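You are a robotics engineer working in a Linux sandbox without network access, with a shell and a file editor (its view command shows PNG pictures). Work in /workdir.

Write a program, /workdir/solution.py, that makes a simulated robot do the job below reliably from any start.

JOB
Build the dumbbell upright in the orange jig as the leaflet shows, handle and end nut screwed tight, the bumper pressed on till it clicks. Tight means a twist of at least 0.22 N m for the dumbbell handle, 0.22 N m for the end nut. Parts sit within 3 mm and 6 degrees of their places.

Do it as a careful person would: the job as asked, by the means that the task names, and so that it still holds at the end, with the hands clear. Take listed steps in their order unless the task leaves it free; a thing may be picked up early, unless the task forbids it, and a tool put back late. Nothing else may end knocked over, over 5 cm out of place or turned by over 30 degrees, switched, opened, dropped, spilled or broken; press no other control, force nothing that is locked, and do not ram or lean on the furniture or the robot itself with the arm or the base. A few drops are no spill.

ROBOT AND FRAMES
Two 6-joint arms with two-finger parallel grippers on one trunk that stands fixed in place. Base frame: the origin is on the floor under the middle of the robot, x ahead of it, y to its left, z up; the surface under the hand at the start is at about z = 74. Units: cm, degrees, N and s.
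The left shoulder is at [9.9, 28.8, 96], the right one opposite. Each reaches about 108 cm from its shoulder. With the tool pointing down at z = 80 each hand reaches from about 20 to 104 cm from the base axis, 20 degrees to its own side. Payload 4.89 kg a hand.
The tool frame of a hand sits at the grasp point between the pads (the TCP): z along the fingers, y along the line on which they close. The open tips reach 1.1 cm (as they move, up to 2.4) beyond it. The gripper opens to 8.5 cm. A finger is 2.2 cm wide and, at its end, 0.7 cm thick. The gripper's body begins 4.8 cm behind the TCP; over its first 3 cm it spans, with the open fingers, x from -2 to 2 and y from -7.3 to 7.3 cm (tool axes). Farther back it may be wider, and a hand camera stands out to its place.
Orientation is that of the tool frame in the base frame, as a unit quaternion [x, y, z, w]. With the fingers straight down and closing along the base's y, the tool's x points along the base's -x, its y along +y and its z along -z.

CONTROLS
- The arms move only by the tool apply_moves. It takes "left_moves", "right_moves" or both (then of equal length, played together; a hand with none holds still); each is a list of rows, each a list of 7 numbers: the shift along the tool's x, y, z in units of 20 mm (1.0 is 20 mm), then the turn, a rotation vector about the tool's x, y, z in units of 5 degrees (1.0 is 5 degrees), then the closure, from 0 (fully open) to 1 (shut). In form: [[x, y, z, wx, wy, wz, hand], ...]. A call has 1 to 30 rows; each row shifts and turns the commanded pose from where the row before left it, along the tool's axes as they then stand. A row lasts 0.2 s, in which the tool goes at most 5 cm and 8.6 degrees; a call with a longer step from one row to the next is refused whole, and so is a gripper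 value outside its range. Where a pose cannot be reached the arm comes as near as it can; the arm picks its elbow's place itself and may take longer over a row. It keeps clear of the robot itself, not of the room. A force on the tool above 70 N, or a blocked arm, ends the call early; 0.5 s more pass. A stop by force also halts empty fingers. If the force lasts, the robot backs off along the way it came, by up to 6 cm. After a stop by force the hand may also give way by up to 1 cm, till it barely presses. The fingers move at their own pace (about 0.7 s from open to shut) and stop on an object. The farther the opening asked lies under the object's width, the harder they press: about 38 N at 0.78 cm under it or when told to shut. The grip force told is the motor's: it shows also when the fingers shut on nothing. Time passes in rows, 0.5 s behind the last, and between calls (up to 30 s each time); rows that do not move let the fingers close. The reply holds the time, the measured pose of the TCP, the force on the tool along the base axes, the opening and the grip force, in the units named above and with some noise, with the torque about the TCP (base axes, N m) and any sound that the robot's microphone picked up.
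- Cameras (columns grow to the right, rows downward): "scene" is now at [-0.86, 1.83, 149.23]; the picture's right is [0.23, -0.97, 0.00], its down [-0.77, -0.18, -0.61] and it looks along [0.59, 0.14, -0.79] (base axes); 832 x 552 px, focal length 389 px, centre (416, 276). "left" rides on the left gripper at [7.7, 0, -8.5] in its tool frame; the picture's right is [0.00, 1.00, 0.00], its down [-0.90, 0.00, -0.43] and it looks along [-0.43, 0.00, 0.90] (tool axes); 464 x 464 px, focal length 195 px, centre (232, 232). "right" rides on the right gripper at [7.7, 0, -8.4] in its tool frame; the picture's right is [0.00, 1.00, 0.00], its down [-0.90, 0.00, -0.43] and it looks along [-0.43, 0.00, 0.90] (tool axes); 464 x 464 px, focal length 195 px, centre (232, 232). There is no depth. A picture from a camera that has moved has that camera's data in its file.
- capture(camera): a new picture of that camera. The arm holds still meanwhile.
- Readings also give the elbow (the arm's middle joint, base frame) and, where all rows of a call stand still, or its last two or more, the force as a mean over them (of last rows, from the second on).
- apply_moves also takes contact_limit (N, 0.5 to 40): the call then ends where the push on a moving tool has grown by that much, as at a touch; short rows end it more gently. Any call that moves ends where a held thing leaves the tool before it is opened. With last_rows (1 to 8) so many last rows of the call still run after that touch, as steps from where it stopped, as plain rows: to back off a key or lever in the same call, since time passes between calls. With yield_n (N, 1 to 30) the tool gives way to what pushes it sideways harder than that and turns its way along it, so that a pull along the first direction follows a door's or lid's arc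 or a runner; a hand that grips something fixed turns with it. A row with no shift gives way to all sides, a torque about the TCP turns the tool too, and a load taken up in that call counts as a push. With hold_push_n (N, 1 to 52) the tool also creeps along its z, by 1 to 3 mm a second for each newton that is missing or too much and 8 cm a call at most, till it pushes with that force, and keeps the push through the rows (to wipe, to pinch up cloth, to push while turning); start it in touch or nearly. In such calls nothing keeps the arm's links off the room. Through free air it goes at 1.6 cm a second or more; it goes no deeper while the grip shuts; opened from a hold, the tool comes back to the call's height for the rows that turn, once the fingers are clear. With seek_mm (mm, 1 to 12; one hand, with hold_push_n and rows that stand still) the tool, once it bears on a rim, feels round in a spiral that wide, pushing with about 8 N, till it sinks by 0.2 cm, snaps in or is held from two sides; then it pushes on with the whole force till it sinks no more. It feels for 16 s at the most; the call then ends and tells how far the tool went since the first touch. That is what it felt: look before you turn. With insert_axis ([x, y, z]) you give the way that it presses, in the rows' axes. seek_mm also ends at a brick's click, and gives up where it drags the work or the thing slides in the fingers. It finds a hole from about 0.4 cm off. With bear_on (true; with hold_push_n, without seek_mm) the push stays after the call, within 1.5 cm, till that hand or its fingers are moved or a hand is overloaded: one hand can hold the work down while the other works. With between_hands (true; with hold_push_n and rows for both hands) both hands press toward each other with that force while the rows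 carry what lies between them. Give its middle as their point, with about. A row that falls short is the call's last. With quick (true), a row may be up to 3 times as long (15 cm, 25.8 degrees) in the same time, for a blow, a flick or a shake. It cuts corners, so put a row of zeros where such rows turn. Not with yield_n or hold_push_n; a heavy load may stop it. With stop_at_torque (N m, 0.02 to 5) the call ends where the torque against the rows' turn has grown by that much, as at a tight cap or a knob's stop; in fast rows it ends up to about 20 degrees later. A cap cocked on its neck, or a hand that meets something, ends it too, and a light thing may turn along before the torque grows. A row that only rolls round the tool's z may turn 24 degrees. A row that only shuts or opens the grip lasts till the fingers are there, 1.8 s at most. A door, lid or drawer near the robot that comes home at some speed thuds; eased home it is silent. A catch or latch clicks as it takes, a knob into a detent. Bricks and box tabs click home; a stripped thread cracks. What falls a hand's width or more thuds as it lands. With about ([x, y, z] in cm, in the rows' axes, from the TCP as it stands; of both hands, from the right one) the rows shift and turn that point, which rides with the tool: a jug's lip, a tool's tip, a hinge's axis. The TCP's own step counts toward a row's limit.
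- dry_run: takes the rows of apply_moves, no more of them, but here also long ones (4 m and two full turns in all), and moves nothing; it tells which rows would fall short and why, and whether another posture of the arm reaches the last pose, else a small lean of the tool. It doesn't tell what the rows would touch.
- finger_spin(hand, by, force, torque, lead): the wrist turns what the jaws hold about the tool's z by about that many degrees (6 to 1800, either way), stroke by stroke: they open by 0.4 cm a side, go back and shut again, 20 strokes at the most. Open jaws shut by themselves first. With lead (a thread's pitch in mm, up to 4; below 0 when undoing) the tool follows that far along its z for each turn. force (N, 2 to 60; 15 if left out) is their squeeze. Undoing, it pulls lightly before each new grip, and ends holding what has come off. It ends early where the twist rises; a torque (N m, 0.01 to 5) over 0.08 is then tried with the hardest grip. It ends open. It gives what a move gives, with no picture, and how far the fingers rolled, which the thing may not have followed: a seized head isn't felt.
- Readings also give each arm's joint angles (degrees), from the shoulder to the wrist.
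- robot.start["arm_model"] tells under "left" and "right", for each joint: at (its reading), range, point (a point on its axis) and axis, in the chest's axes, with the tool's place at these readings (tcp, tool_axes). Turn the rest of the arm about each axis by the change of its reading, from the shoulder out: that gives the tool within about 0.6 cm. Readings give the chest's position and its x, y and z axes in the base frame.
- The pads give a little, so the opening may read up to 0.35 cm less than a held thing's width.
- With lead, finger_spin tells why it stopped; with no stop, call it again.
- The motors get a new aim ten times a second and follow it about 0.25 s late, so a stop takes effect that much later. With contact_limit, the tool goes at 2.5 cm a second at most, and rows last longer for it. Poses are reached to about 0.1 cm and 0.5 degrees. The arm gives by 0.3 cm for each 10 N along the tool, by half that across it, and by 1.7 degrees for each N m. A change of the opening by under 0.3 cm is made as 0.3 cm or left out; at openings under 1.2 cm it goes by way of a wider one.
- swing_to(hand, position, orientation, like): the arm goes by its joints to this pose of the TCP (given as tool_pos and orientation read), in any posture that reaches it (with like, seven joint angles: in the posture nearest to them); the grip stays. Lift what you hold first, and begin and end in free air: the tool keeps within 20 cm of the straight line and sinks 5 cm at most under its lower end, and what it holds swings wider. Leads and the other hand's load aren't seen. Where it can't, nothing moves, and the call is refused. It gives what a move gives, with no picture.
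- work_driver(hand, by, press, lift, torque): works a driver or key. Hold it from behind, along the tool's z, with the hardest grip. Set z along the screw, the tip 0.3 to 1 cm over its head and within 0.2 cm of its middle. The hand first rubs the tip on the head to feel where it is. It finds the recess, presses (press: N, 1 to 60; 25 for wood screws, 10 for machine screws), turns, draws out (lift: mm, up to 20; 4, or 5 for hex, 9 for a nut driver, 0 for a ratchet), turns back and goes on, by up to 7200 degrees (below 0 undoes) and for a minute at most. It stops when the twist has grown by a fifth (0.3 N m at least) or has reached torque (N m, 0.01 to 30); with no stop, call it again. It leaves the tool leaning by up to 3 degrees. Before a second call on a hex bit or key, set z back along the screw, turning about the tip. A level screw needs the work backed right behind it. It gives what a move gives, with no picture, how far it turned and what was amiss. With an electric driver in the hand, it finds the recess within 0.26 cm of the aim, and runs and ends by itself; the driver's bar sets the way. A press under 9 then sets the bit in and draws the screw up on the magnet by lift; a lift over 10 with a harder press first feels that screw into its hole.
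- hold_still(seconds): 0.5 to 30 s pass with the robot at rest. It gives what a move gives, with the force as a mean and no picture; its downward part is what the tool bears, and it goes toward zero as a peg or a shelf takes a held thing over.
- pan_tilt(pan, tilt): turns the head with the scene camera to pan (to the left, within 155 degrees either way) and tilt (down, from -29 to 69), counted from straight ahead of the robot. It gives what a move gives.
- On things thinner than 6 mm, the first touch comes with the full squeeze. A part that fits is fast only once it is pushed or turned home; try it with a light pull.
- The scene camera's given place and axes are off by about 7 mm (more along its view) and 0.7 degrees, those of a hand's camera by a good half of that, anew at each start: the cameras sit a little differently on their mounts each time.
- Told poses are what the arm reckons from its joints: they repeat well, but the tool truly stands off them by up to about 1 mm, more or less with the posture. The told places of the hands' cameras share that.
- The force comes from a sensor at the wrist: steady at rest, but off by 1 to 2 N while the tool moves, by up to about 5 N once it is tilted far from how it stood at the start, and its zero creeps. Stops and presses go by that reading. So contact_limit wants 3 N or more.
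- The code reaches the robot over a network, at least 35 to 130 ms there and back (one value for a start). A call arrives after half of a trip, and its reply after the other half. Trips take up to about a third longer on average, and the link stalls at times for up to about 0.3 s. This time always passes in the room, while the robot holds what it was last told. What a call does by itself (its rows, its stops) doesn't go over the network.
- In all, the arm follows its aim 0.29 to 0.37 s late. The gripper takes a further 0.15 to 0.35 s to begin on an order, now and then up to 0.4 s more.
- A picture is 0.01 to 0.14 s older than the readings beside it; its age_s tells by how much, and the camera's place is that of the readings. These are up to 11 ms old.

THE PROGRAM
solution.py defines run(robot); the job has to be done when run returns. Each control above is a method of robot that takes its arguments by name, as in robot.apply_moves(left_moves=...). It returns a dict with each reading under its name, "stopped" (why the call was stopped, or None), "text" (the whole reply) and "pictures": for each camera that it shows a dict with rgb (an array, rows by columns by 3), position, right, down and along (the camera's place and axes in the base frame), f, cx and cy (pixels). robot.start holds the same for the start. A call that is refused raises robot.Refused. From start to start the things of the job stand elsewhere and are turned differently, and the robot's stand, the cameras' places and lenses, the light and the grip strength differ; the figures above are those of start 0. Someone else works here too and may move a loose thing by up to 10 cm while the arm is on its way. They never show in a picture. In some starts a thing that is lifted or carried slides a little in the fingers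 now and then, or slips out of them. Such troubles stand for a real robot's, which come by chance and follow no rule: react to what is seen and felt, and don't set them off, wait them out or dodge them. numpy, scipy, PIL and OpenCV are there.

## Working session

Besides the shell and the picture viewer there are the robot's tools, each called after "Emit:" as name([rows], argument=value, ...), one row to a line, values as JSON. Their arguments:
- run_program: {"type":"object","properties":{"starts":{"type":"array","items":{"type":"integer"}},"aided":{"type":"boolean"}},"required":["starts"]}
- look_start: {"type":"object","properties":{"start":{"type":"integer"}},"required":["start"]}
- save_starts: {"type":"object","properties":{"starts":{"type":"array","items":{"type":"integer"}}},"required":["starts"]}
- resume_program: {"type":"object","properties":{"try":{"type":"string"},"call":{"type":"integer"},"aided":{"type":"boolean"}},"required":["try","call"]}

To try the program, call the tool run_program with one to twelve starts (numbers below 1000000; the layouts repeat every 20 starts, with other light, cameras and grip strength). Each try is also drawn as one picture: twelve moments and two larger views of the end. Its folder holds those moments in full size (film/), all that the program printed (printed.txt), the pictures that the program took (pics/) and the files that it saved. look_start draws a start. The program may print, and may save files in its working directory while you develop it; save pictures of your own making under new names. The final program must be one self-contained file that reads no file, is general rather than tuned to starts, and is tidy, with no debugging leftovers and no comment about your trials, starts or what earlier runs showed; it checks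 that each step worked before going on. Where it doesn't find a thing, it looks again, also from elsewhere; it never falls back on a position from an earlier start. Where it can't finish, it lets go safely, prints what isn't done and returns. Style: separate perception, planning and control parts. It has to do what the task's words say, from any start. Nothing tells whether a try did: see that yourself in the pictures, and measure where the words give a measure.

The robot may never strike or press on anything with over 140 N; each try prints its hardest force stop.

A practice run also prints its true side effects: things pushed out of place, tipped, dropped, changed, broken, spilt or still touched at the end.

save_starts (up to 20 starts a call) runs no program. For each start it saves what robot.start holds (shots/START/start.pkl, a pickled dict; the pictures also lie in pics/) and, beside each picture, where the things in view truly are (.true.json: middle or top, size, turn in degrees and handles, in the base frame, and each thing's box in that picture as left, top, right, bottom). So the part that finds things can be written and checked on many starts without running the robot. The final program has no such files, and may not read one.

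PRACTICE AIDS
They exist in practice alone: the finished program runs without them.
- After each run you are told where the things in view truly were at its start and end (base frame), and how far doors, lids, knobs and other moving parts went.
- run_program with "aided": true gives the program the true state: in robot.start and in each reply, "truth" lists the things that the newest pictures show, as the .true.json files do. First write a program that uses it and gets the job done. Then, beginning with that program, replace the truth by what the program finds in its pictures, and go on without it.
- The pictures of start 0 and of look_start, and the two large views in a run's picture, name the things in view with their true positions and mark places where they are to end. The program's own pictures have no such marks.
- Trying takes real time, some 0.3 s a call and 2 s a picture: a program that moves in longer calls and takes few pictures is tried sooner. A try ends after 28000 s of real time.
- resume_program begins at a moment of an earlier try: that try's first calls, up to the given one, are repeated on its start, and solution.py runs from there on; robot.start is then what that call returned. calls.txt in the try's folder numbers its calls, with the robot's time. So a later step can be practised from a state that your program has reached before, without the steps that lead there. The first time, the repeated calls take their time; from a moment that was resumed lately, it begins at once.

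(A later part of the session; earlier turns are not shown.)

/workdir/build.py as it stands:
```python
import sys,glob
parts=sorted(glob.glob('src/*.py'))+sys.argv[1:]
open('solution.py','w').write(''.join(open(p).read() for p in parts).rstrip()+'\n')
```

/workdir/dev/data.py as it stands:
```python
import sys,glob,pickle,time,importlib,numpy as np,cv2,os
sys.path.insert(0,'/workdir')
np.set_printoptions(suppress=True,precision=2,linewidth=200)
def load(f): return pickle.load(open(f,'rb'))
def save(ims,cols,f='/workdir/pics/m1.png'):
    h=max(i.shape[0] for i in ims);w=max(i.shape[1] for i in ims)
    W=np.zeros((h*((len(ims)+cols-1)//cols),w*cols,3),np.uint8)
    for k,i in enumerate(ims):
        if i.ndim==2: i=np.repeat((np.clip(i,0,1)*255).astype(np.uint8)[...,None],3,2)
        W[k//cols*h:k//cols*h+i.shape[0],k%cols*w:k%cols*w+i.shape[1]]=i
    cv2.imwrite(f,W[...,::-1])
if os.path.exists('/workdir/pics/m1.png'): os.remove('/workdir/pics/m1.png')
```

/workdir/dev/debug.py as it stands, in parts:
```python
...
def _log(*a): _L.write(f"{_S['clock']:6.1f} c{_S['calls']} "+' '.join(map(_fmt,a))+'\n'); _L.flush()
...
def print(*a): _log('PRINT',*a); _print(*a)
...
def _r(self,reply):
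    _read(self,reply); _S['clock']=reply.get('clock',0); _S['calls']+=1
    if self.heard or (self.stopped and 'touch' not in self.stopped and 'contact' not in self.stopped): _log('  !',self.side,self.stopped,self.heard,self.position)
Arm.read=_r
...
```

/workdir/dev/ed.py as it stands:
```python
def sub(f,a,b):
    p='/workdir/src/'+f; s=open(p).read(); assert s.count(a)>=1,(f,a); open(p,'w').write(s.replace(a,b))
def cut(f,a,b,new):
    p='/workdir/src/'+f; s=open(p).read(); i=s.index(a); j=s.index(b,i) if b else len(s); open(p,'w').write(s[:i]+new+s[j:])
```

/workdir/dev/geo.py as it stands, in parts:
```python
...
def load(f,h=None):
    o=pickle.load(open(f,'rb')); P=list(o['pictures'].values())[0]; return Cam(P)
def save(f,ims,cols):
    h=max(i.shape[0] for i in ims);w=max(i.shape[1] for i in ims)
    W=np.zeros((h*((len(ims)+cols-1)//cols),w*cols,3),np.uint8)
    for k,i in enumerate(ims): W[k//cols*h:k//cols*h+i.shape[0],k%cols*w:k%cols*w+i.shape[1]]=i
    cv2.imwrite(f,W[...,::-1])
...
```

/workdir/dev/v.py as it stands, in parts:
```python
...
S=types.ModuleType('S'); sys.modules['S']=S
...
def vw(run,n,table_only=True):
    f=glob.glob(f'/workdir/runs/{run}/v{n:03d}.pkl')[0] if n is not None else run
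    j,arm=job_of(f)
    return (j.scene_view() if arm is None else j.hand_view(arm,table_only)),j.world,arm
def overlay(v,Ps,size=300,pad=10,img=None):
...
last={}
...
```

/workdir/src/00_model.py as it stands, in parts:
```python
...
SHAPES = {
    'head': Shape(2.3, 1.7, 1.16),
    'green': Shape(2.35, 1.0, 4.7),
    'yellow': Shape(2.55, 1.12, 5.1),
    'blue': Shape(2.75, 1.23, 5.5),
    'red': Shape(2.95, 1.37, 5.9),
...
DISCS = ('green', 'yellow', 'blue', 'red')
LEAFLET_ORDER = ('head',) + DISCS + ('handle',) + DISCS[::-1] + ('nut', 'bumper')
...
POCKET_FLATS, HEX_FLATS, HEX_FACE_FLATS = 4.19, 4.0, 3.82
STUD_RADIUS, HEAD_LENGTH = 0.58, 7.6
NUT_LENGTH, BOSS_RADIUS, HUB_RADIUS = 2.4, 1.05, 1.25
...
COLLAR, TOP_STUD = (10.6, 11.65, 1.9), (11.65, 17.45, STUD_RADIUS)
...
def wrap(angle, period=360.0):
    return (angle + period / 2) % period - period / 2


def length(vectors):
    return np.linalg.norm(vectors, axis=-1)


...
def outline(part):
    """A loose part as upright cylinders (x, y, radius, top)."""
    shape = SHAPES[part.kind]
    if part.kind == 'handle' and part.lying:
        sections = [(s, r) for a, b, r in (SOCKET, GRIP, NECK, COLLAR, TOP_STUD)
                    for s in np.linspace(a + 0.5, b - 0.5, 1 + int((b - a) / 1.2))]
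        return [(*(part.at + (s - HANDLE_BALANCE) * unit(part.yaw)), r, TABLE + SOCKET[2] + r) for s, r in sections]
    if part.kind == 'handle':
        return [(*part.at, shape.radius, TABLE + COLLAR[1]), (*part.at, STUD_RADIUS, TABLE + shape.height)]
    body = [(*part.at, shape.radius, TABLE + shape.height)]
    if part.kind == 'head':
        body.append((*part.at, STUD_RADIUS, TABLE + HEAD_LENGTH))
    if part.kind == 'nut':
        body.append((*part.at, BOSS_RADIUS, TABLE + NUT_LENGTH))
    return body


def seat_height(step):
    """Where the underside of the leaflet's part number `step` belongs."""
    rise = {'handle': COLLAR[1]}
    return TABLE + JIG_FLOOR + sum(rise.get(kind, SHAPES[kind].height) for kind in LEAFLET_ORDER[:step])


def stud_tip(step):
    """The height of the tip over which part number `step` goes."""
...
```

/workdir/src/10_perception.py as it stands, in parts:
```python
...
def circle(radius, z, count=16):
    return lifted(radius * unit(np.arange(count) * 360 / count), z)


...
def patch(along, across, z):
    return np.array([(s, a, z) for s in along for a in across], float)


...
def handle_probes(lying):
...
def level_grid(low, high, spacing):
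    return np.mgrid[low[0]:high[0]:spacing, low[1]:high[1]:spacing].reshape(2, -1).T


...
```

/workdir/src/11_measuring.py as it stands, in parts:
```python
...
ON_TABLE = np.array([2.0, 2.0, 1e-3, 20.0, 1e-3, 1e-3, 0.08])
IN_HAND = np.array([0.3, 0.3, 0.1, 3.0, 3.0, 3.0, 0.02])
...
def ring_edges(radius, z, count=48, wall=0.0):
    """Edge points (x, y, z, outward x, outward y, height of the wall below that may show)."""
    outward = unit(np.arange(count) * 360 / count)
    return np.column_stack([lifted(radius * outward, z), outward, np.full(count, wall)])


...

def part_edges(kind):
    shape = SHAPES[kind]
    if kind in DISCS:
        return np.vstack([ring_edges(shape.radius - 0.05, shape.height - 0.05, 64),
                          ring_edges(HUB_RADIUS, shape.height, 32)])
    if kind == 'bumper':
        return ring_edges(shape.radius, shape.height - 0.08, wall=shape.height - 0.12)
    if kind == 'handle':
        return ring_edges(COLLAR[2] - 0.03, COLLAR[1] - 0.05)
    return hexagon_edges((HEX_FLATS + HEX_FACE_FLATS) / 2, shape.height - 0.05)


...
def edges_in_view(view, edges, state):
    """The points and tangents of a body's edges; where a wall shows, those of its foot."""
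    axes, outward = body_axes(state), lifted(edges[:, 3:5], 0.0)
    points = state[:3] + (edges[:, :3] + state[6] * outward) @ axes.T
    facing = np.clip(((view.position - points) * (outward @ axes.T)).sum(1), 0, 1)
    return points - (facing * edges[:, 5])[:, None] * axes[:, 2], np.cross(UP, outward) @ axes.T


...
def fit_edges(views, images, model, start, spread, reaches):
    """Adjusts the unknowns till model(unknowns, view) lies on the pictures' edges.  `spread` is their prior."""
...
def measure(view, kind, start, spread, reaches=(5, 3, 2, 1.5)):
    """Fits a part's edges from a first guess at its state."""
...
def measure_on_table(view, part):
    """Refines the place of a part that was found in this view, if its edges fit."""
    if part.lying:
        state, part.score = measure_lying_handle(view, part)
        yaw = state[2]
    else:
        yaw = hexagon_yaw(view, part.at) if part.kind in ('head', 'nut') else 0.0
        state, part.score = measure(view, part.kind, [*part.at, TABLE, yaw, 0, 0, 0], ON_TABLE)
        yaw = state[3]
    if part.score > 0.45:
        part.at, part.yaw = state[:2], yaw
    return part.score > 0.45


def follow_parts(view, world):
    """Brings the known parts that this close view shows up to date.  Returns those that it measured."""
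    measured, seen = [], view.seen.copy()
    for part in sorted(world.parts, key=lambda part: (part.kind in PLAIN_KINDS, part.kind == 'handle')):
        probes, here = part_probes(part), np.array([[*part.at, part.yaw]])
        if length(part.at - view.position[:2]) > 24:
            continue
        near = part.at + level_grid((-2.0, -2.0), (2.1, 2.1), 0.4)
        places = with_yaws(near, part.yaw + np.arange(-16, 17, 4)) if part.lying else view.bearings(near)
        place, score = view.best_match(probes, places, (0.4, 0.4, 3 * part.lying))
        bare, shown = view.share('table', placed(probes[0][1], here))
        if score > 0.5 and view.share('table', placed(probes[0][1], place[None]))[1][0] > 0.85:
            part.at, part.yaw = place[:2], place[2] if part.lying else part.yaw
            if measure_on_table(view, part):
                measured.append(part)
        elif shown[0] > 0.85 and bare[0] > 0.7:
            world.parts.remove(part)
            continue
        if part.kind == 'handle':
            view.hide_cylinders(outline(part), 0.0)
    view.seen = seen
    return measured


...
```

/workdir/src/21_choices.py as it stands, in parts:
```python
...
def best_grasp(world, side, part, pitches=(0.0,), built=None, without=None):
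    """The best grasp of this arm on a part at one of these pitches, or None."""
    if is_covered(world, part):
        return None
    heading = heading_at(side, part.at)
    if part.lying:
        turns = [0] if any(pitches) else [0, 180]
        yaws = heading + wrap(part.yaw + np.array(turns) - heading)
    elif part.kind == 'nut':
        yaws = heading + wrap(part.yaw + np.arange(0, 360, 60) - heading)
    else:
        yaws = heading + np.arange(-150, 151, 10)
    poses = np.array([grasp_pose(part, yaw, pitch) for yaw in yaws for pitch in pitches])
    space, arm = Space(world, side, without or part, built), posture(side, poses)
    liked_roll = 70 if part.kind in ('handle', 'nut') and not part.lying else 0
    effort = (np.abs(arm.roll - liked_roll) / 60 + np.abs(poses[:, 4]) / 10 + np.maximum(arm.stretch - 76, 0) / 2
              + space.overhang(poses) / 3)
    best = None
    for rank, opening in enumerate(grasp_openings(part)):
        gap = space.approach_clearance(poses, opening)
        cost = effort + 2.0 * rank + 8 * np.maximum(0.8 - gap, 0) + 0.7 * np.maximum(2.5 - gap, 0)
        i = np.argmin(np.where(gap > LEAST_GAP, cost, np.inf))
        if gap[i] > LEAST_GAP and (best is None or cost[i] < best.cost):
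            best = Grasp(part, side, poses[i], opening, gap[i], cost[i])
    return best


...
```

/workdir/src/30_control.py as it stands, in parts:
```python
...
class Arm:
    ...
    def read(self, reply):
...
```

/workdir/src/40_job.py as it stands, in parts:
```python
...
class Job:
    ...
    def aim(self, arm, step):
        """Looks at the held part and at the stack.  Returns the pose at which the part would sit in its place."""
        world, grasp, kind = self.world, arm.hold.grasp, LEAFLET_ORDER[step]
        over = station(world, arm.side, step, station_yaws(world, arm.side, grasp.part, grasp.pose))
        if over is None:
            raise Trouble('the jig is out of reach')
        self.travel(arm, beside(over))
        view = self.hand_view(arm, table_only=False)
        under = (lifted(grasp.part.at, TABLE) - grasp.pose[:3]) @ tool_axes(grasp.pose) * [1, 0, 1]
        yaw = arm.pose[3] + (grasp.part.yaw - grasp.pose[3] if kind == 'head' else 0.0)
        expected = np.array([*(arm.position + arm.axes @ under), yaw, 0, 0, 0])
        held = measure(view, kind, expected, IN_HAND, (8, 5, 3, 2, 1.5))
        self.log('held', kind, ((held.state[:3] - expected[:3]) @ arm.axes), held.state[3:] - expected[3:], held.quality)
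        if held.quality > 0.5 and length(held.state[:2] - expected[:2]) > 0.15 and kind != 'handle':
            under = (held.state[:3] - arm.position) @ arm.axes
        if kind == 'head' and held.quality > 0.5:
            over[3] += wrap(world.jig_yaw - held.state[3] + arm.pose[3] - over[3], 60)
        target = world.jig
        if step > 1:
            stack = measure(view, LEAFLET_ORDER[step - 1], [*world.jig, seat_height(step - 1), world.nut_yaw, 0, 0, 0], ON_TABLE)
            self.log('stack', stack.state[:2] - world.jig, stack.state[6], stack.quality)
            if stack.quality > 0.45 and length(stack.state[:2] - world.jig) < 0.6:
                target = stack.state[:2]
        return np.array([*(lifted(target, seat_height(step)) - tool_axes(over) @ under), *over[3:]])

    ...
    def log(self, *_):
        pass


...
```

View /workdir/pics/m1.png

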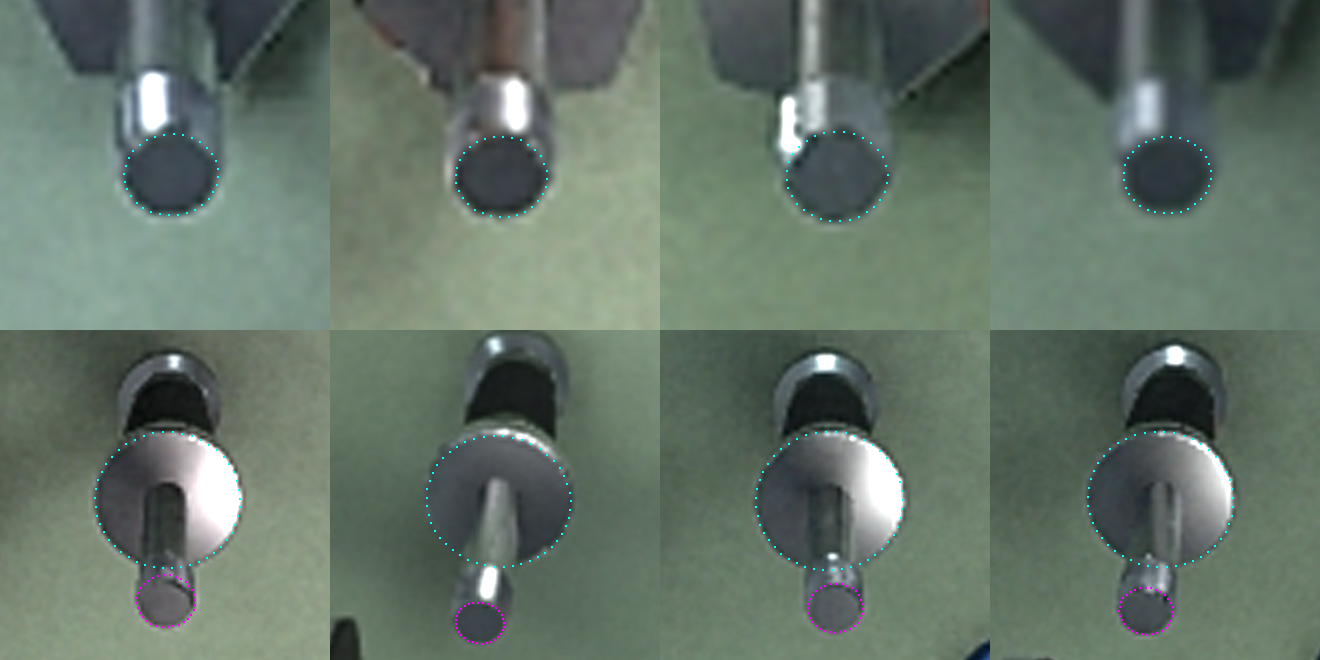

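```bash
cd /workdir && for s in 20 21 22; do grep -B1 -E " held (green|yellow|blue|red)" runs/017_start$s/log.txt | grep view | awk -v s=$s '{printf "(%s,%s),",s,$4}'; done; cat > /tmp/a.py <<'EOF'
from v import *
import re
ims=[]
for s in (20,21,22):
    L=open(f'/workdir/runs/017_start{s}/log.txt').read()
    for n in re.findall(r'view (\d+)\n.* held (?:green|yellow|blue|red)',L):
        v,w,a=vw(f'017_start{s}',int(n),False); step=w.built
        edges=ring_edges(0.47,0,32)
        f=S.fit_edges([v],[v.rgb],lambda st,view:edges_in_view(view,edges,st),np.array([*w.jig,stud_tip(step),0,0,0,0.]),ON_TABLE*[.1,.1,1,1,1,1,.3],(4,3,2,1.5)); P=last['P']
        g=measure(v,LEAFLET_ORDER[step-1],[*w.jig,seat_height(step-1),w.jig_yaw,0,0,0],ON_TABLE) if step>1 else f
        print(s,step,f.state[:2]-w.jig,round(f.state[6],2),round(f.quality,2),g.state[:2]-w.jig)
        ims.append((overlay(v,P,size=260,pad=14).astype(float)*1.5).clip(0,255).astype(np.uint8))
save(ims,4)
EOF
dev/py /tmp/a.py
```

```text
(20,25),(20,27),(20,29),(20,31),(21,25),(21,27),(21,29),(21,31),(22,29),(22,34),(22,36),(22,38),20 1 [-0.01  0.1 ] 0.06 0.84 [-0.01  0.1 ]
20 2 [0.01 0.07] 0.07 0.75 [ 0.03 -0.04]
20 3 [-0.13  0.02] 0.12 0.66 [-0.04 -0.04]
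20 4 [-0.02  0.07] 0.05 0.72 [-0.05 -0.03]
21 1 [ 0.01 -0.09] 0.08 0.59 [ 0.01 -0.09]
21 2 [0.  0.1] 0.04 0.69 [0.06 0.07]
21 3 [0.08 0.11] 0.04 0.66 [0.11 0.15]
21 4 [0.12 0.06] 0.09 0.75 [0.11 0.14]
22 1 [ 0.07 -0.09] 0.09 0.69 [ 0.07 -0.09]
22 2 [0.08 0.08] 0.05 0.75 [ 0.05 -0.01]
22 3 [0.05 0.05] 0.04 0.78 [ 0.06 -0.03]
22 4 [0.11 0.01] 0.07 0.5 [ 0.09 -0.07]
```

View /workdir/pics/m1.png

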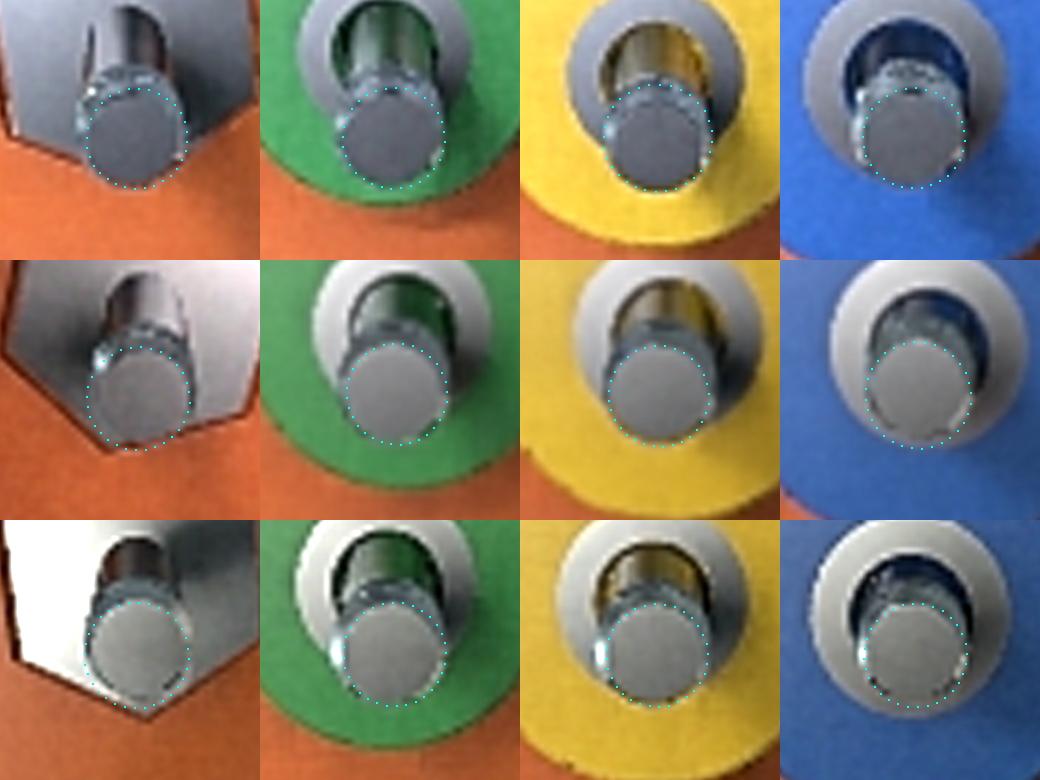

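```bash
cd /workdir && cat > /tmp/e.py <<'EOF'
from ed import *
sub('00_model.py',"STUD_RADIUS, HEAD_LENGTH = 0.58, 7.6","STUD_RADIUS, TIP_RADIUS, HEAD_LENGTH = 0.58, 0.49, 7.6")
sub('21_choices.py',"yaws = heading + wrap(part.yaw + np.arange(0, 360, 60) - heading)","yaws = heading + wrap(part.yaw + np.arange(30, 390, 60) - heading)")
sub('10_perception.py',"""    if part.kind == 'handle':
        return handle_probes(part.lying)
""","""    if part.lying:
        return handle_probes(True)
    if part.kind == 'handle':
        body, stud = np.linspace(0.5, COLLAR[1], 8), np.linspace(*TOP_STUD[:2], 6)
        inside = np.vstack([patch(body, (-1.0, 1.0), 0), patch(stud, (0,), 0)])[:, ::-1]
        inside = np.vstack([inside, circle(1.5, COLLAR[1], 12)])
        return [('plain', inside, 1.0), ('plain', patch(body, (-2.7, 2.7), 0)[:, ::-1], -0.7)]
""")
sub('11_measuring.py',"""        return ring_edges(COLLAR[2] - 0.03, COLLAR[1] - 0.05)
""","""        return np.vstack([ring_edges(COLLAR[2], COLLAR[1] - 0.05), ring_edges(TIP_RADIUS + 0.03, shape.height, 24)])
""")
sub('11_measuring.py',"""def part_edges(kind):
    shape = SHAPES[kind]
""","""def part_edges(kind):
    if kind == 'stud':
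        return ring_edges(TIP_RADIUS, HEAD_LENGTH, 32)
    if kind == 'boss':
        return ring_edges(BOSS_RADIUS, NUT_LENGTH, 48)
    shape = SHAPES[kind]
""")
sub('11_measuring.py',"""        yaw = state[3]
    if part.score > 0.45:
        part.at, part.yaw = state[:2], yaw
    return part.score > 0.45
""","""        yaw = state[3]
    if part.score > 0.45 and part.kind == 'head':
        tip = measure(view, 'stud', [*state[:6], 0], ON_TABLE, (4, 3, 2, 1.5))
        state = tip.state if tip.quality > 0.6 else state
    if part.score > 0.45:
        part.at, part.yaw = state[:2], yaw
    return part.score > 0.45
""")
sub('11_measuring.py',"level_grid((-2.0, -2.0), (2.1, 2.1), 0.4)","level_grid((-2.4, -2.4), (2.5, 2.5), 0.4)")
cut('40_job.py',"        yaw = arm.pose[3] + (grasp.part.yaw","        target = world.jig","""        if kind not in ('head', 'handle'):
            expected = np.array([*(arm.position + arm.axes @ under), arm.pose[3] + grasp.part.yaw - grasp.pose[3], 0, 0, 0])
            held = measure(view, kind, expected, IN_HAND, (8, 5, 3, 2, 1.5))
            self.log('held', kind, ((held.state[:3] - expected[:3]) @ arm.axes), held.state[3:] - expected[3:], held.quality)
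""")
sub('40_job.py',"stack = measure(view, LEAFLET_ORDER[step - 1], [","stack = measure(view, 'boss' if kind == 'bumper' else LEAFLET_ORDER[step - 1], [")
EOF
dev/py /tmp/e.py && cat > /tmp/a.py <<'EOF'
from v import *
for run,n in [('017_start21',37),('017_start21',39),('017_start21',45),('017_start22',41),('017_start22',43)]:
    v,w,a=vw(run,n); p=[p for p in w.parts if p.kind=='handle'][0]; a0=p.at.copy()
    m=follow_parts(v,w); print(a0,p.at,p.score,p in m,last['f'].state[-1])
EOF
dev/py /tmp/a.py
python - <<'EOF'
s=open('/workdir/dev/debug.py').read()
s=s.replace("""if self.heard or (self.stopped and 'touch' not in self.stopped and 'contact' not in self.stopped): _log('  !',self.side,self.stopped,self.heard,self.position)""",
"""if self.heard or (self.stopped and 'as much as was asked' not in self.stopped): _log('  !',self.side,(self.stopped or '').split(';')[0],self.heard,self.position,self.opening)""")
s=s.replace("_S['clock']=reply.get('clock',0); _S['calls']+=1","_S['clock']=reply.get('clock',0); _S['calls']+=('stopped' in reply and reply is not self.robot.start)")
open('/workdir/dev/debug.py','w').write(s)
EOF
python build.py dev/debug.py
```

```text
[76.51 -6.76] [76.53 -6.82] 0.75 True -0.0606198042322048
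[74.32 -6.93] [76.46 -6.82] 0.6388888888888888 True -0.051224250209950084
[74.36 -6.87] [76.49 -6.8 ] 0.8333333333333334 True -0.05237810802373753
[ 71.54 -17.11] [ 71.46 -17.22] 0.75 True -0.02496487901272814
[ 69.75 -17.33] [ 71.41 -17.21] 0.8055555555555556 True -0.025921441697291218
```

Emit:
run_program(starts=[20,21,22,23])

```text
start 20: the program ran to its end; ended at 851 s after 526 calls; force stops 0; side effects: none; picture: runs/018_start20/film.png
truly, at the start (base frame, cm): studded head middle [62.7, 31.7, 77.8], turned 178.0 degrees; green weight disc middle [91.4, -11.0, 74.5], turned 171.0 degrees; yellow weight disc middle [70.6, 38.7, 74.5], turned 90.0 degrees; blue weight disc middle [44.5, 18.1, 74.6], turned 34.0 degrees; red weight disc middle [45.3, 28.1, 74.7], turned -100.0 degrees; red weight disc middle [53.3, 40.7, 74.7], turned 162.0 degrees; blue weight disc middle [75.7, 9.4, 74.6], turned -131.0 degrees; yellow weight disc middle [54.8, 21.1, 74.5], turned 140.0 degrees; green weight disc middle [74.6, -18.5, 74.5], turned -112.0 degrees; dumbbell handle middle [48.0, -13.0, 75.9], turned -124.0 degrees; end nut middle [77.8, 19.2, 75.2], turned 140.0 degrees; end bumper middle [48.9, 9.1, 74.6], turned 69.0 degrees; leaflet middle [88.4, 46.3, 87.3], turned -95.0 degrees
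truly, at the end (base frame, cm): studded head middle [67.8, 18.7, 78.4], turned 150.0 degrees; green weight disc middle [91.4, -11.0, 74.5], turned 171.0 degrees; yellow weight disc middle [67.9, 18.7, 77.9], turned 70.0 degrees; blue weight disc middle [44.5, 18.1, 74.6], turned 34.0 degrees; red weight disc middle [67.8, 18.8, 81.8], turned -172.0 degrees; red weight disc middle [67.9, 18.7, 80.4], turned 138.0 degrees; blue weight disc middle [67.8, 18.7, 79.1], turned -125.0 degrees; yellow weight disc middle [54.8, 21.1, 74.5], turned 140.0 degrees; green weight disc middle [67.9, 18.7, 76.9], turned -146.0 degrees; dumbbell handle middle [48.0, -13.0, 75.9], turned -124.0 degrees; end nut middle [77.8, 19.2, 75.2], turned 140.0 degrees; end bumper middle [48.9, 9.1, 74.6], turned 69.0 degrees
step 3: the fingers met something above the yellow part
step 3: the yellow part slipped out of the fingers
step 5: the red part is not seated
step 5: the red part is not seated
step 5: no red part was found
step 5: no red part was found
step 5: no red part was found
step 5: no red part was found
step 5: no red part was found
step 5: no red part was found
step 5: no red part was found
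step 5: no red part was found
step 5: no red part was found
step 5: no red part was found
not fitted: red, handle, red, blue, yellow, green, nut, bumper

start 21: the program ran to its end; ended at 825 s after 469 calls; force stops 0; side effects: none; picture: runs/018_start21/film.png
truly, at the start (base frame, cm): studded head middle [64.9, 22.5, 77.8], turned 130.0 degrees; green weight disc middle [55.2, 13.1, 74.5], turned 78.0 degrees; yellow weight disc middle [53.7, 25.8, 74.5], turned 62.0 degrees; blue weight disc middle [50.7, -24.0, 74.6], turned 30.0 degrees; red weight disc middle [55.3, 45.1, 74.7], turned 105.0 degrees; red weight disc middle [43.5, 21.9, 74.7], turned -2.0 degrees; blue weight disc middle [48.9, -4.2, 74.6], turned -178.0 degrees; yellow weight disc middle [64.7, 33.0, 74.5], turned 66.0 degrees; green weight disc middle [67.2, -24.5, 74.5], turned 3.0 degrees; dumbbell handle middle [70.6, 15.0, 75.9], turned -119.0 degrees; end nut middle [53.7, 5.3, 75.2], turned -66.0 degrees; end bumper middle [63.8, -1.6, 74.6], turned 116.0 degrees; leaflet middle [90.9, 34.9, 87.3], turned -90.0 degrees
truly, at the end (base frame, cm): studded head middle [62.8, 13.8, 78.4], turned 88.0 degrees; green weight disc middle [62.8, 13.8, 76.9], turned 72.0 degrees; yellow weight disc middle [62.8, 13.8, 95.8], turned 53.0 degrees; blue weight disc middle [62.8, 13.8, 79.1], turned 57.0 degrees; red weight disc middle [62.9, 13.8, 80.4], turned 69.0 degrees; red weight disc middle [62.9, 13.8, 93.4], turned -1.0 degrees; blue weight disc middle [62.8, 13.8, 94.7], turned 172.0 degrees; yellow weight disc middle [62.9, 13.8, 77.9], turned 44.0 degrees; green weight disc middle [62.9, 13.8, 96.9], turned 3.0 degrees; dumbbell handle middle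 [62.8, 13.8, 89.8], turned 179.0 degrees; end nut middle [56.7, 17.1, 76.0], turned -5.0 degrees; end bumper middle [63.8, -1.6, 74.6], turned 116.0 degrees
step 1: the head part does not go on
step 11: the nut part does not go on
step 11: the nut part slipped out of the fingers
step 11: the nut part does not go on
step 11: the nut part slipped out of the fingers
step 11: the nut part does not go on
step 11: the nut part slipped out of the fingers
step 11: the nut part slipped out of the fingers
step 11: the nut part is not where it was
step 11: the nut part is not where it was
step 11: the nut part is not where it was
step 11: the nut part is not where it was
step 11: the nut part is not where it was
not fitted: nut, bumper

start 22: the program ran to its end; ended at 304 s after 176 calls; force stops 0; side effects: db handle is still touched; picture: runs/018_start22/film.png
truly, at the start (base frame, cm): studded head middle [54.5, 26.0, 77.8], turned 159.0 degrees; green weight disc middle [47.8, -2.1, 74.5], turned -110.0 degrees; yellow weight disc middle [66.4, 10.3, 74.5], turned -158.0 degrees; blue weight disc middle [50.5, -10.8, 74.6], turned 21.0 degrees; red weight disc middle [56.7, 37.4, 74.7], turned 164.0 degrees; red weight disc middle [70.0, 31.2, 74.7], turned 37.0 degrees; blue weight disc middle [65.2, -2.8, 74.6], turned -65.0 degrees; yellow weight disc middle [36.4, 29.1, 74.5], turned -165.0 degrees; green weight disc middle [61.6, -15.2, 74.5], turned -79.0 degrees; dumbbell handle middle [86.2, -15.8, 75.9], turned -154.0 degrees; end nut middle [39.3, 11.3, 75.2], turned -165.0 degrees; end bumper middle [70.0, -28.0, 74.6], turned 60.0 degrees; leaflet middle [85.7, 23.8, 87.3], turned -90.0 degrees
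truly, at the end (base frame, cm): studded head middle [57.8, 3.8, 78.4], turned 149.0 degrees; green weight disc middle [47.8, -2.1, 74.5], turned -110.0 degrees; yellow weight disc middle [66.4, 10.3, 74.5], turned -158.0 degrees; blue weight disc middle [57.7, 3.8, 79.1], turned 34.0 degrees; red weight disc middle [57.7, 3.9, 80.4], turned 130.0 degrees; red weight disc middle [70.0, 31.2, 74.7], turned 37.0 degrees; blue weight disc middle [65.2, -2.8, 74.6], turned -65.0 degrees; yellow weight disc middle [57.8, 3.8, 77.9], turned 169.0 degrees; green weight disc middle [57.7, 3.8, 76.9], turned -62.0 degrees; dumbbell handle middle [56.6, -29.2, 86.9], turned -167.0 degrees; end nut middle [39.3, 11.3, 75.2], turned -165.0 degrees; end bumper middle [70.0, -28.0, 74.6], turned 60.0 degrees
step 6: the handle part does not go on
stopped: there is no free place for the handle part
not fitted: handle, red, blue, yellow, green, nut, bumper

start 23: the program ran to its end; ended at 627 s after 354 calls; force stops 0; side effects: none; picture: runs/018_start23/film.png
truly, at the start (base frame, cm): studded head middle [55.6, 31.9, 77.8], turned -45.0 degrees; green weight disc middle [68.3, -6.7, 74.5], turned -87.0 degrees; yellow weight disc middle [61.4, 14.5, 74.5], turned 63.0 degrees; blue weight disc middle [87.9, -9.3, 74.6], turned 156.0 degrees; red weight disc middle [76.5, -4.2, 74.7], turned 108.0 degrees; red weight disc middle [72.2, 33.7, 74.7], turned 103.0 degrees; blue weight disc middle [55.2, -6.1, 74.6], turned -156.0 degrees; yellow weight disc middle [78.2, 20.6, 74.5], turned -59.0 degrees; green weight disc middle [79.0, -16.1, 74.5], turned 47.0 degrees; dumbbell handle middle [65.3, -21.2, 75.9], turned 145.0 degrees; end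 nut middle [80.1, -31.3, 75.2], turned -2.0 degrees; end bumper middle [56.5, 7.3, 74.6], turned 9.0 degrees; leaflet middle [96.5, 20.8, 87.3], turned -87.0 degrees
truly, at the end (base frame, cm): studded head middle [67.7, 3.8, 78.4], turned -90.0 degrees; green weight disc middle [67.7, 3.8, 96.9], turned -85.0 degrees; yellow weight disc middle [67.7, 3.8, 95.8], turned 55.0 degrees; blue weight disc middle [67.7, 3.8, 79.1], turned 176.0 degrees; red weight disc middle [67.8, 3.8, 93.4], turned 106.0 degrees; red weight disc middle [67.7, 3.8, 80.4], turned 78.0 degrees; blue weight disc middle [67.8, 3.8, 94.7], turned -145.0 degrees; yellow weight disc middle [67.7, 3.7, 77.9], turned -66.0 degrees; green weight disc middle [67.8, 3.8, 76.9], turned 66.0 degrees; dumbbell handle middle [67.7, 3.8, 89.8], turned -172.0 degrees; end nut middle [64.7, -5.0, 76.1], turned -62.0 degrees; end bumper middle [56.5, 7.3, 74.6], turned 9.0 degrees; leaflet middle [96.5, 20.8, 87.3], turned -87.0 degrees
step 8: the blue part does not hold still
step 11: the nut part does not go on
step 11: the nut part does not go on
step 11: the nut part does not go on
stopped: the nut part slipped out of the fingers
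not fitted: nut, bumper
```

```bash
cd /workdir && f(){ grep -vE "view|parts " runs/$1/log.txt | cut -c1-170; }; f 018_start23 | grep -A200 "took.*" | grep -E "held|stack|touch|stroke|twist|PRINT|!|again" | head -90
```

```text
  79.8 c49 touch head (0, 0) -0.05 1.30 [ 1.1 -0.7 -2.1] [0.05 0.03]
 101.6 c61 held green [-0.    0.03  0.12] [ 0.   -0.15  2.9   0.01] 0.75
 107.6 c63 touch green (0, 0) 0.12 5.90 [-1.  -0.5  0.7] [0.07 0.02]
 128.9 c75 held yellow [-0.02  0.    0.12] [ 0.   -0.34  2.38  0.01] 0.87
 128.9 c75 stack [ 0.09 -0.01] 0.02 0.92
 135.2 c78 touch yellow (0, 0) 0.07 4.90 [ 0.  -0.6  1.1] [0.01 0.02]
 155.9 c89 held blue [-0.1   0.    0.22] [ 0.   -0.35  1.08  0.01] 1.00
 155.9 c89 stack [0.1  0.06] 0.03 0.93
 160.8 c91 touch blue (0, 0) 0.08 3.78 [-0.7  0.1 -1.6] [-0.   -0.07]
 181.9 c102 held red [-0.18  0.01  0.25] [0.   0.51 1.64 0.02] 0.95
 181.9 c102 stack [ 0.14 -0.05] 0.01 1.00
 186.1 c105 touch red (0, 0) 2.39 2.55 [ 0.7 -0.5 -2.1] [0.03 0.02]
 192.2 c109 touch red (0.2, 0) 0.03 2.55 [ 1.  -0.2 -1.5] [ 0.04 -0.05]
 244.3 c135 stack [-0.08 -0.04] 0.05 0.77
 250.1 c139 touch handle (0, 0) 0.57 1.18 [ 0.8 -0.2 -2.2] [ 0.03 -0.02]
 257.2 c140 stroke handle 209.59 False 0.47 0.01 [ 1.6  0.5 -2.3] None
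 277.8 c146 stroke handle 300.46 False 0.22 0.04 [-0.1 -0.3  2.5] None
 297.9 c152 stroke handle 299.44 False -0.05 0.03 [-0.7  0.4  3. ] None
 319.6 c160   ! right stopped in row 12 (right hand): the torque grew by the amount asked  [67.72  3.79 93.82] 3.88
 319.6 c160 stroke handle 299.95 True -0.31 -0.17 [1.4 1.2 1.5] stopped in row 12 (right hand): the torque grew by the amount asked; the commanded pose is now the measure
 319.6 c160 twist -0.17 93.82
 321.0 c161 twist 0.09 93.82
 322.3 c162 twist 0.46 93.82
 344.1 c175 held red [-0.07  0.05  0.23] [0.   0.86 2.07 0.01] 0.80
 344.1 c175 stack [-0.    0.02] -0.01 0.69
 352.1 c179 touch red (0, 0) 0.01 5.80 [-0.6 -0.3 -1.6] [0.03 0.04]
 377.2 c190 PRINT step 8: the blue part does not hold still
 398.8 c202 held blue [-0.11  0.02  0.18] [0.   0.06 1.59 0.01] 0.91
 398.8 c202 stack [-0.01  0.05] 0.01 0.89
 406.3 c206 touch blue (0, 0) 0.02 4.43 [ 1.1 -0.4 -1.1] [ 0.06 -0.02]
 426.0 c218 held yellow [-0.09 -0.02  0.1 ] [0.   0.25 2.65 0.02] 0.73
 426.0 c218 stack [ 0.08 -0.03] 0.01 0.97
 433.0 c222 touch yellow (0, 0) -0.01 3.20 [-0.6 -0.2  0.6] [0.02 0.05]
 453.7 c234 held green [-0.14 -0.    0.15] [ 0.   -2.23 -0.42  0.01] 0.96
 453.7 c234 stack [0.   0.01] -0.01 0.86
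 457.9 c236 touch green (0, 0) -0.03 2.08 [-0.1 -0.8  0.7] [-0.02  0.01]
 477.4 c248 held nut [0.05 0.05 0.  ] [-0.37 -2.11 -0.4   0.  ] 0.90
 477.4 c248 stack [-0.04  0.05] -0.03 0.90
 481.7 c251 touch nut (0, 0) 1.05 1.08 [ 0.6 -1.2 -1.7] [-0.02 -0.05]
 486.7 c255 touch nut (0.2, 0) 1.08 1.08 [-0.6  0.2 -1.6] [-0.    0.07]
 492.8 c260 touch nut (-0.2, 0) 1.15 1.08 [-0.1 -0.2 -1.1] [-0.05 -0.04]
 497.5 c264 touch nut (0, 0.2) 1.07 1.08 [ 1.3 -0.2 -1.3] [0.1  0.01]
 503.7 c269 touch nut (0, -0.2) 1.16 1.08 [-0.3 -0.2 -1.7] [-0.01  0.04]
 504.6 c270 PRINT step 11: the nut part does not go on
 536.6 c289 held nut [0.03 0.09 0.08] [-0.71 -1.76  0.55 -0.01] 0.60
 536.6 c289 stack [-0.11 -0.05] -0.03 0.90
 541.0 c292 touch nut (0, 0) 1.04 1.08 [-1.2  0.2 -2.3] [0.07 0.04]
 546.0 c296 touch nut (0.2, 0) 1.14 1.08 [-0.6 -0.6 -1.4] [-0.02  0.04]
 552.0 c301 touch nut (-0.2, 0) 1.15 1.08 [-0.3 -0.7 -1.1] [0.04 0.02]
 558.0 c306 touch nut (0, 0.2) 1.15 1.08 [-0.4  0.4 -1.4] [ 0.09 -0.07]
 562.9 c310 touch nut (0, -0.2) 1.05 1.08 [-0.2 -0.2 -1.8] [-0.02 -0.01]
 564.0 c311 PRINT step 11: the nut part does not go on
 596.5 c330 held nut [0.05 0.03 0.03] [ 0.37 -1.97  1.92 -0.01] 0.80
 596.5 c330 stack [-0.03  0.09] -0.03 0.94
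 601.9 c334 touch nut (0, 0) 1.06 1.08 [-0.4 -1.  -1.7] [ 0.08 -0.05]
 607.0 c338 touch nut (0.2, 0) 1.08 1.08 [-0.2  0.1 -1.6] [-0.02  0.02]
 610.8 c341 touch nut (-0.2, 0) 1.15 1.08 [-1.  -0.5 -1.3] [0.01 0.04]
 616.8 c346 touch nut (0, 0.2) 1.06 1.08 [ 0.2  0.1 -1.1] [ 0.09 -0.06]
 622.9 c351 touch nut (0, -0.2) 1.14 1.08 [-0.6 -0.3 -0.9] [-0.    0.03]
 623.8 c352 PRINT step 11: the nut part does not go on
 627.1 c354   ! right stopped in row 5 (right hand): the held thing left the tool heard: thud [68.97 -7.33 85.6 ] 3.08
 627.1 c354 PRINT stopped: the nut part slipped out of the fingers
 627.1 c354 PRINT not fitted: nut, bumper
```

```bash
cd /workdir && f(){ grep -vE "view|parts " runs/$1/log.txt | cut -c1-170; }; f 018_start20 | grep -E "held|stack|touch|stroke|twist|PRINT|!|again" | head -28; echo; f 018_start22 | grep -E "handle|!|took" | tail -14; echo; f 018_start21 | grep -E "head|handle|stroke|nut|!" | head -60
```

```text
  75.9 c50 touch head (0, 0) -0.03 1.30 [ 0.6 -0.6 -1.9] [-0.02  0.05]
  99.4 c62 held green [-0.12  0.01  0.16] [ 0.   -0.29  1.18  0.01] 0.98
 105.2 c64 touch green (0, 0) 0.02 5.90 [ 0.7 -0.2  0.6] [ 0.04 -0.07]
 120.0 c71 PRINT step 3: the fingers met something above the yellow part
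 136.2 c80   ! left stopped in row 3 (left hand): the held thing left the tool  [71.1  33.58 81.11] 4.00
 136.2 c80 PRINT step 3: the yellow part slipped out of the fingers
 153.8 c91 held yellow [-0.06 -0.02  0.17] [0.   0.66 1.13 0.01] 0.93
 153.8 c91 stack [ 0.08 -0.1 ] 0.02 0.90
 159.0 c93 touch yellow (0, 0) 0.07 4.90 [ 1.  -1.4  0.1] [0.01 0.01]
 174.5 c103 held blue [-0.19  0.    0.17] [0.   0.04 0.67 0.01] 1.00
 174.5 c103 stack [ 0.1  -0.09] 0.01 0.93
 177.5 c105 touch blue (0, 0) 3.63 3.78 [ 0.6 -1.1 -1.4] [0.02 0.04]
 182.9 c108 touch blue (0.2, 0) 0.05 3.78 [ 0.5 -0.7 -1.5] [ 0.03 -0.01]
 201.2 c120 held red [ 0.23 -0.01  0.48] [ 0.    0.43  2.12 -0.03] 0.89
 201.2 c120 stack [ 0.01 -0.09] 0.01 0.99
 205.0 c122 touch red (0, 0) 0.72 2.55 [ 0.6 -0.4 -1.7] [ 0.03 -0.01]
 206.2 c123 again 0.71 [ 0.2 -0.6 -1.7]
 208.6 c125 PRINT step 5: the red part is not seated
 228.6 c137 held red [-0.12  0.01  0.21] [0.   0.13 0.68 0.02] 1.00
 228.6 c137 stack [ 0.2  -0.06] 0.34 0.27
 234.1 c141 touch red (0, 0) 1.48 2.55 [ 0.1 -0.3 -2.2] [0.02 0.01]
 235.3 c142 again 1.47 [-0.3  0.  -1.6]
 237.7 c144 PRINT step 5: the red part is not seated
 300.8 c183 PRINT step 5: no red part was found
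 362.4 c221 PRINT step 5: no red part was found
 424.3 c259 PRINT step 5: no red part was found
 484.6 c297 PRINT step 5: no red part was found
 546.0 c335 PRINT step 5: no red part was found

 197.1 c113   took [ 88.21 -15.33] 0.85 [ 88.23 -15.26  77.13  14.79   0.  ] 6.85 2.79
 208.0 c118 stand_handle handle [ 76.57 -17.04]
 208.0 c118 take handle [ 76.57 -17.04] right [ 77.06 -17.65  76.73 -50.84  45.  ] 5.40 4.62
 225.1 c125   took [ 76.3  -17.24] 0.85 [ 76.78 -17.82  76.68 -51.21  45.  ] 4.62 2.75
 237.1 c131 take handle [ 76.57 -17.04] right [ 76.57 -17.04  88.4   79.16   0.  ] 5.40 14.62
 250.6 c138   took [ 76.59 -17.11] 0.75 [ 76.64 -17.11  88.31  79.11   0.  ] 14.63 1.16
 259.1 c144 touch handle (0, 0) 1.07 1.18 [-0.6 -0.7 -1.6] [0.03 0.03]
 262.9 c147 touch handle (0.2, 0) 1.22 1.18 [-0.8  0.9 -1.6] [0.04 0.01]
 268.7 c152 touch handle (-0.2, 0) 2.05 1.18 [ 0.1 -0.2 -1.7] [ 0.05 -0.  ]
 273.4 c156 touch handle (0, 0.2) 1.40 1.18 [ 1.   0.  -1.9] [0.03 0.05]
 276.8 c159 touch handle (0, -0.2) 2.04 1.18 [ 0.2  0.3 -2.5] [-0.    0.03]
 277.7 c160 PRINT step 6: the handle part does not go on
 304.1 c176 PRINT stopped: there is no free place for the handle part
 304.1 c176 PRINT not fitted: handle, red, blue, yellow, green, nut, bumper

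  54.9 c38 take head [64.41 22.31] right [64.41 22.31 79.05 58.88  0.  ] 5.40 2.50
  72.2 c48 touch head (0, 0) 1.19 1.30 [-0.2  0.  -2.1] [ 0.07 -0.01]
  76.2 c51 touch head (0.2, 0) 1.16 1.30 [ 0.4 -0.3 -2.8] [0.04 0.08]
  82.4 c56 touch head (-0.2, 0) 1.31 1.30 [ 0.  -0.2 -1.7] [-0.03 -0.01]
  86.1 c59 touch head (0, 0.2) 1.22 1.30 [ 0.3 -0.2 -2.1] [0.09 0.01]
  92.3 c64 touch head (0, -0.2) 1.32 1.30 [-0.3 -0.2 -2. ] [0.07 0.04]
  93.3 c65 PRINT step 1: the head part does not go on
 105.6 c72 take head [43.26 10.97] left [ 43.26  10.97  79.05 -23.75   0.  ] 5.40 4.88
 123.2 c82 touch head (0, 0) -0.02 1.30 [ 0.  -0.1 -1.7] [ 0.03 -0.04]
 241.0 c147 stand_handle handle [71.16 17.  ]
 241.0 c147 take handle [71.16 17.  ] right [71.16 17.   77.05 61.25  0.  ] 5.40 1.33
 271.9 c160 stand_handle handle [76.52 -6.75]
 271.9 c160 take handle [76.52 -6.75] left [76.7  -5.99 76.73 76.77 45.  ] 5.40 2.27
 301.9 c173 take handle [76.52 -6.75] right [76.52 -6.75 88.4  86.77  0.  ] 5.40 14.06
 326.8 c186 touch handle (0, 0) 0.50 1.18 [-0.5 -1.  -2.5] [ 0.03 -0.07]
 335.3 c188 stroke handle 230.04 False 0.40 0.02 [ 0.5 -0.1 -0.2] None
 356.8 c195 stroke handle 300.26 False 0.27 0.05 [-0.1  0.1  2.3] None
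 376.0 c201 stroke handle 300.10 False -0.04 0.04 [ 0.6 -0.6  3.4] None
 399.4 c209   ! right stopped in row 9 (right hand): the torque grew by the amount asked  [62.93 13.75 93.85] 3.84
 399.4 c209 stroke handle 300.10 True -0.31 -0.10 [ 0.6 -0.7  0.3] stopped in row 9 (right hand): the torque grew by the amount asked; the commanded pose is now the measu
 539.8 c292 take nut [53.52  5.35] right [53.52  5.35 76.56 82.74  0.  ] 5.70 4.00
 555.5 c302 held nut [-0.    0.08  0.04] [ 0.02  0.28  1.48 -0.01] 0.93
 559.0 c304 touch nut (0, 0) 0.95 1.08 [ 1.1 -0.3  0.4] [ 0.04 -0.  ]
 563.0 c307 touch nut (0.2, 0) 1.06 1.08 [ 0.3 -0.6 -1.5] [-0.04 -0.  ]
 567.0 c310 touch nut (-0.2, 0) 1.07 1.08 [ 0.2 -0.7 -1.8] [ 0.01 -0.  ]
 571.1 c313 touch nut (0, 0.2) 1.05 1.08 [ 0.3 -0.8 -1.8] [0.03 0.01]
 575.1 c316 touch nut (0, -0.2) 0.96 1.08 [ 0.  -0.4 -1.5] [-0.1  -0.05]
 576.3 c317 PRINT step 11: the nut part does not go on
 591.5 c326 take nut [48.41  0.77] left [48.41  0.77 76.56 30.    0.  ] 5.70 6.36
 602.4 c332   ! left stopped in row 3 (left hand): the held thing left the tool  [48.99  0.8  81.37] 3.16
 602.4 c332 PRINT step 11: the nut part slipped out of the fingers
 605.8 c334 take nut [48.26  0.91] left [48.26  0.91 76.56 30.    0.  ] 5.70 6.36
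 630.8 c347 held nut [0.08 0.03 0.02] [-0.89 -0.34 -0.26 -0.  ] 0.97
 636.5 c351 touch nut (0, 0) 0.98 1.08 [ 0.8  0.  -2.9] [0.11 0.05]
 642.9 c356 touch nut (0.2, 0) 1.10 1.08 [ 0.  -0.6 -2.5] [0.01 0.  ]
 646.7 c359 touch nut (-0.2, 0) 1.11 1.08 [ 0.1 -0.4 -2.1] [0.01 0.02]
 652.8 c364 touch nut (0, 0.2) 1.09 1.08 [-0.4 -0.7 -1.5] [ 0.   -0.03]
 656.7 c367 touch nut (0, -0.2) 1.02 1.08 [-0.3 -0.7 -2.9] [-0.05 -0.01]
 658.1 c368 PRINT step 11: the nut part does not go on
 673.9 c377 take nut [48.3   0.77] left [48.3   0.77 76.56 30.    0.  ] 5.70 6.36
 696.9 c388   ! right stopped in row 6 (right hand): the held thing left the tool heard: thud [49.54 16.16 98.89] 3.16
 696.9 c388 PRINT step 11: the nut part slipped out of the fingers
 701.3 c390 take nut [53.46 10.73] left [53.46 10.73 76.56 30.    0.  ] 5.70 1.49
 716.3 c399 held nut [ 0.13 -0.06  0.1 ] [-0.7  -4.39  3.81 -0.02] 0.55
 719.7 c401 touch nut (0, 0) 1.01 1.08 [-0.2 -0.6 -1.7] [ 0.06 -0.08]
 726.1 c406 touch nut (0.2, 0) 1.10 1.08 [-0.8 -0.1 -1.9] [ 0.   -0.07]
 732.1 c411 touch nut (-0.2, 0) 1.00 1.08 [-0.6 -1.1 -2.5] [-0.05 -0.13]
 738.5 c416 touch nut (0, 0.2) 1.10 1.08 [-0.6  0.1 -2.3] [0.05 0.04]
 744.6 c421 touch nut (0, -0.2) 1.00 1.08 [-0.8  1.  -2. ] [0.01 0.03]
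 745.8 c422 PRINT step 11: the nut part does not go on
 761.3 c431 take nut [43.51  8.24] left [43.51  8.24 76.56 30.    0.  ] 5.70 6.36
 772.3 c437   ! left stopped in row 3 (left hand): the held thing left the tool  [44.04  8.2  81.37] 3.16
 772.3 c437 PRINT step 11: the nut part slipped out of the fingers
 775.5 c439 take nut [43.96  8.4 ] left [43.96  8.4  76.56 30.    0.  ] 5.70 6.36
 790.3 c447   ! left stopped in row 7 (left hand): the held thing left the tool heard: thud [ 56.47  23.29 102.59] 3.16
 790.3 c447 PRINT step 11: the nut part slipped out of the fingers
 792.7 c449 take nut [57.82 17.1 ] left [ 57.31  17.39  76.76 -30.   -15.  ] 5.70 0.96
 796.0 c451 PRINT step 11: the nut part is not where it was
 799.2 c453 take nut [57.82 17.05] left [ 57.31  17.34  76.76 -30.   -15.  ] 5.70 0.96
 802.5 c455 PRINT step 11: the nut part is not where it was
```

```bash
cd /workdir && cat > dev/bias.py <<'EOF'
from v import *
import json,re,collections
def truth(start): return json.load(open(f'/workdir/shots/{start%20}/pics/000_scene.true.json'))['things']
NAME={'head':'studded head','nut':'end nut','bumper':'end bumper'}
def cases(pat):
    for d in sorted(glob.glob('/workdir/runs/'+pat)):
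        run=d.split('/')[-1]; s=int(run.split('start')[1]); L=open(d+'/log.txt').read()
        for kind,n in re.findall(r' take (\w+) .*\n.*view (\d+)\n.*took',L):
            if kind=='handle': continue
            v,w,a=vw(run,int(n)); p=min((p for p in w.parts if p.kind==kind),key=lambda p:length(p.at-a.pose[:2]))
            T=[np.array(t['centre'][:2]) for t in truth(s) if t['name']==NAME.get(kind,kind+' weight disc')]
            t=min(T,key=lambda t:length(t-p.at))
            if length(t-p.at)<2.5 and abs(a.pose[4])<1: yield run,kind,v,w,a,p,t
if __name__=='__main__':
    R=collections.defaultdict(list)
    for run,kind,v,w,a,p,t in cases(sys.argv[1]):
        w.parts=[p]; follow_parts(v,w); e=(p.at-t)@a.axes[:2,:2]
        if length(e)<0.35: R[kind].append([*e,last['f'].state[6],p.score]); R['disc' if kind in DISCS else 'x'].append(R[kind][-1])
    for k,r in R.items(): r=np.array(r); print(k,len(r),np.array2string(r.mean(0),precision=3),np.array2string(r.std(0),precision=3))
EOF
dev/py dev/bias.py '01[78]*'
cat > /tmp/a.py <<'EOF'
from v import *
import re
L=open('/workdir/runs/018_start21/log.txt').read()
ns=re.findall(r'view (\d+)\n.*nut part is not where',L); print(ns)
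ims=[]
for n in ns[:2]:
    v,w,a=vw('018_start21',int(n)); P=circle(4,76)+[56.7,17.1,0]
    ims+=[overlay(v,P,size=400,pad=5),overlay(v,P,size=400,pad=5,img=v.maps['plain']*255),overlay(v,P,size=400,pad=5,img=v.maps['light']*200+128)]
save(ims[:3],3)
EOF
dev/py /tmp/a.py
```

```text
head 8 [0.026 0.002 0.005 0.659] [0.058 0.051 0.01  0.114]
x 10 [ 0.031 -0.005  0.013  0.719] [0.058 0.057 0.019 0.157]
yellow 8 [-0.013 -0.022 -0.02   1.   ] [0.089 0.04  0.004 0.   ]
disc 33 [-0.001 -0.008 -0.017  0.995] [0.065 0.033 0.005 0.013]
blue 8 [ 0.018  0.003 -0.014  0.993] [0.017 0.032 0.004 0.012]
red 10 [-0.009  0.001 -0.015  0.996] [0.07  0.02  0.006 0.009]
green 7 [ 0.003 -0.019 -0.017  0.99 ] [0.054 0.031 0.006 0.02 ]
nut 2 [ 0.051 -0.033  0.045  0.958] [0.05  0.069 0.005 0.021]
['63', '65', '67', '69', '71']
```

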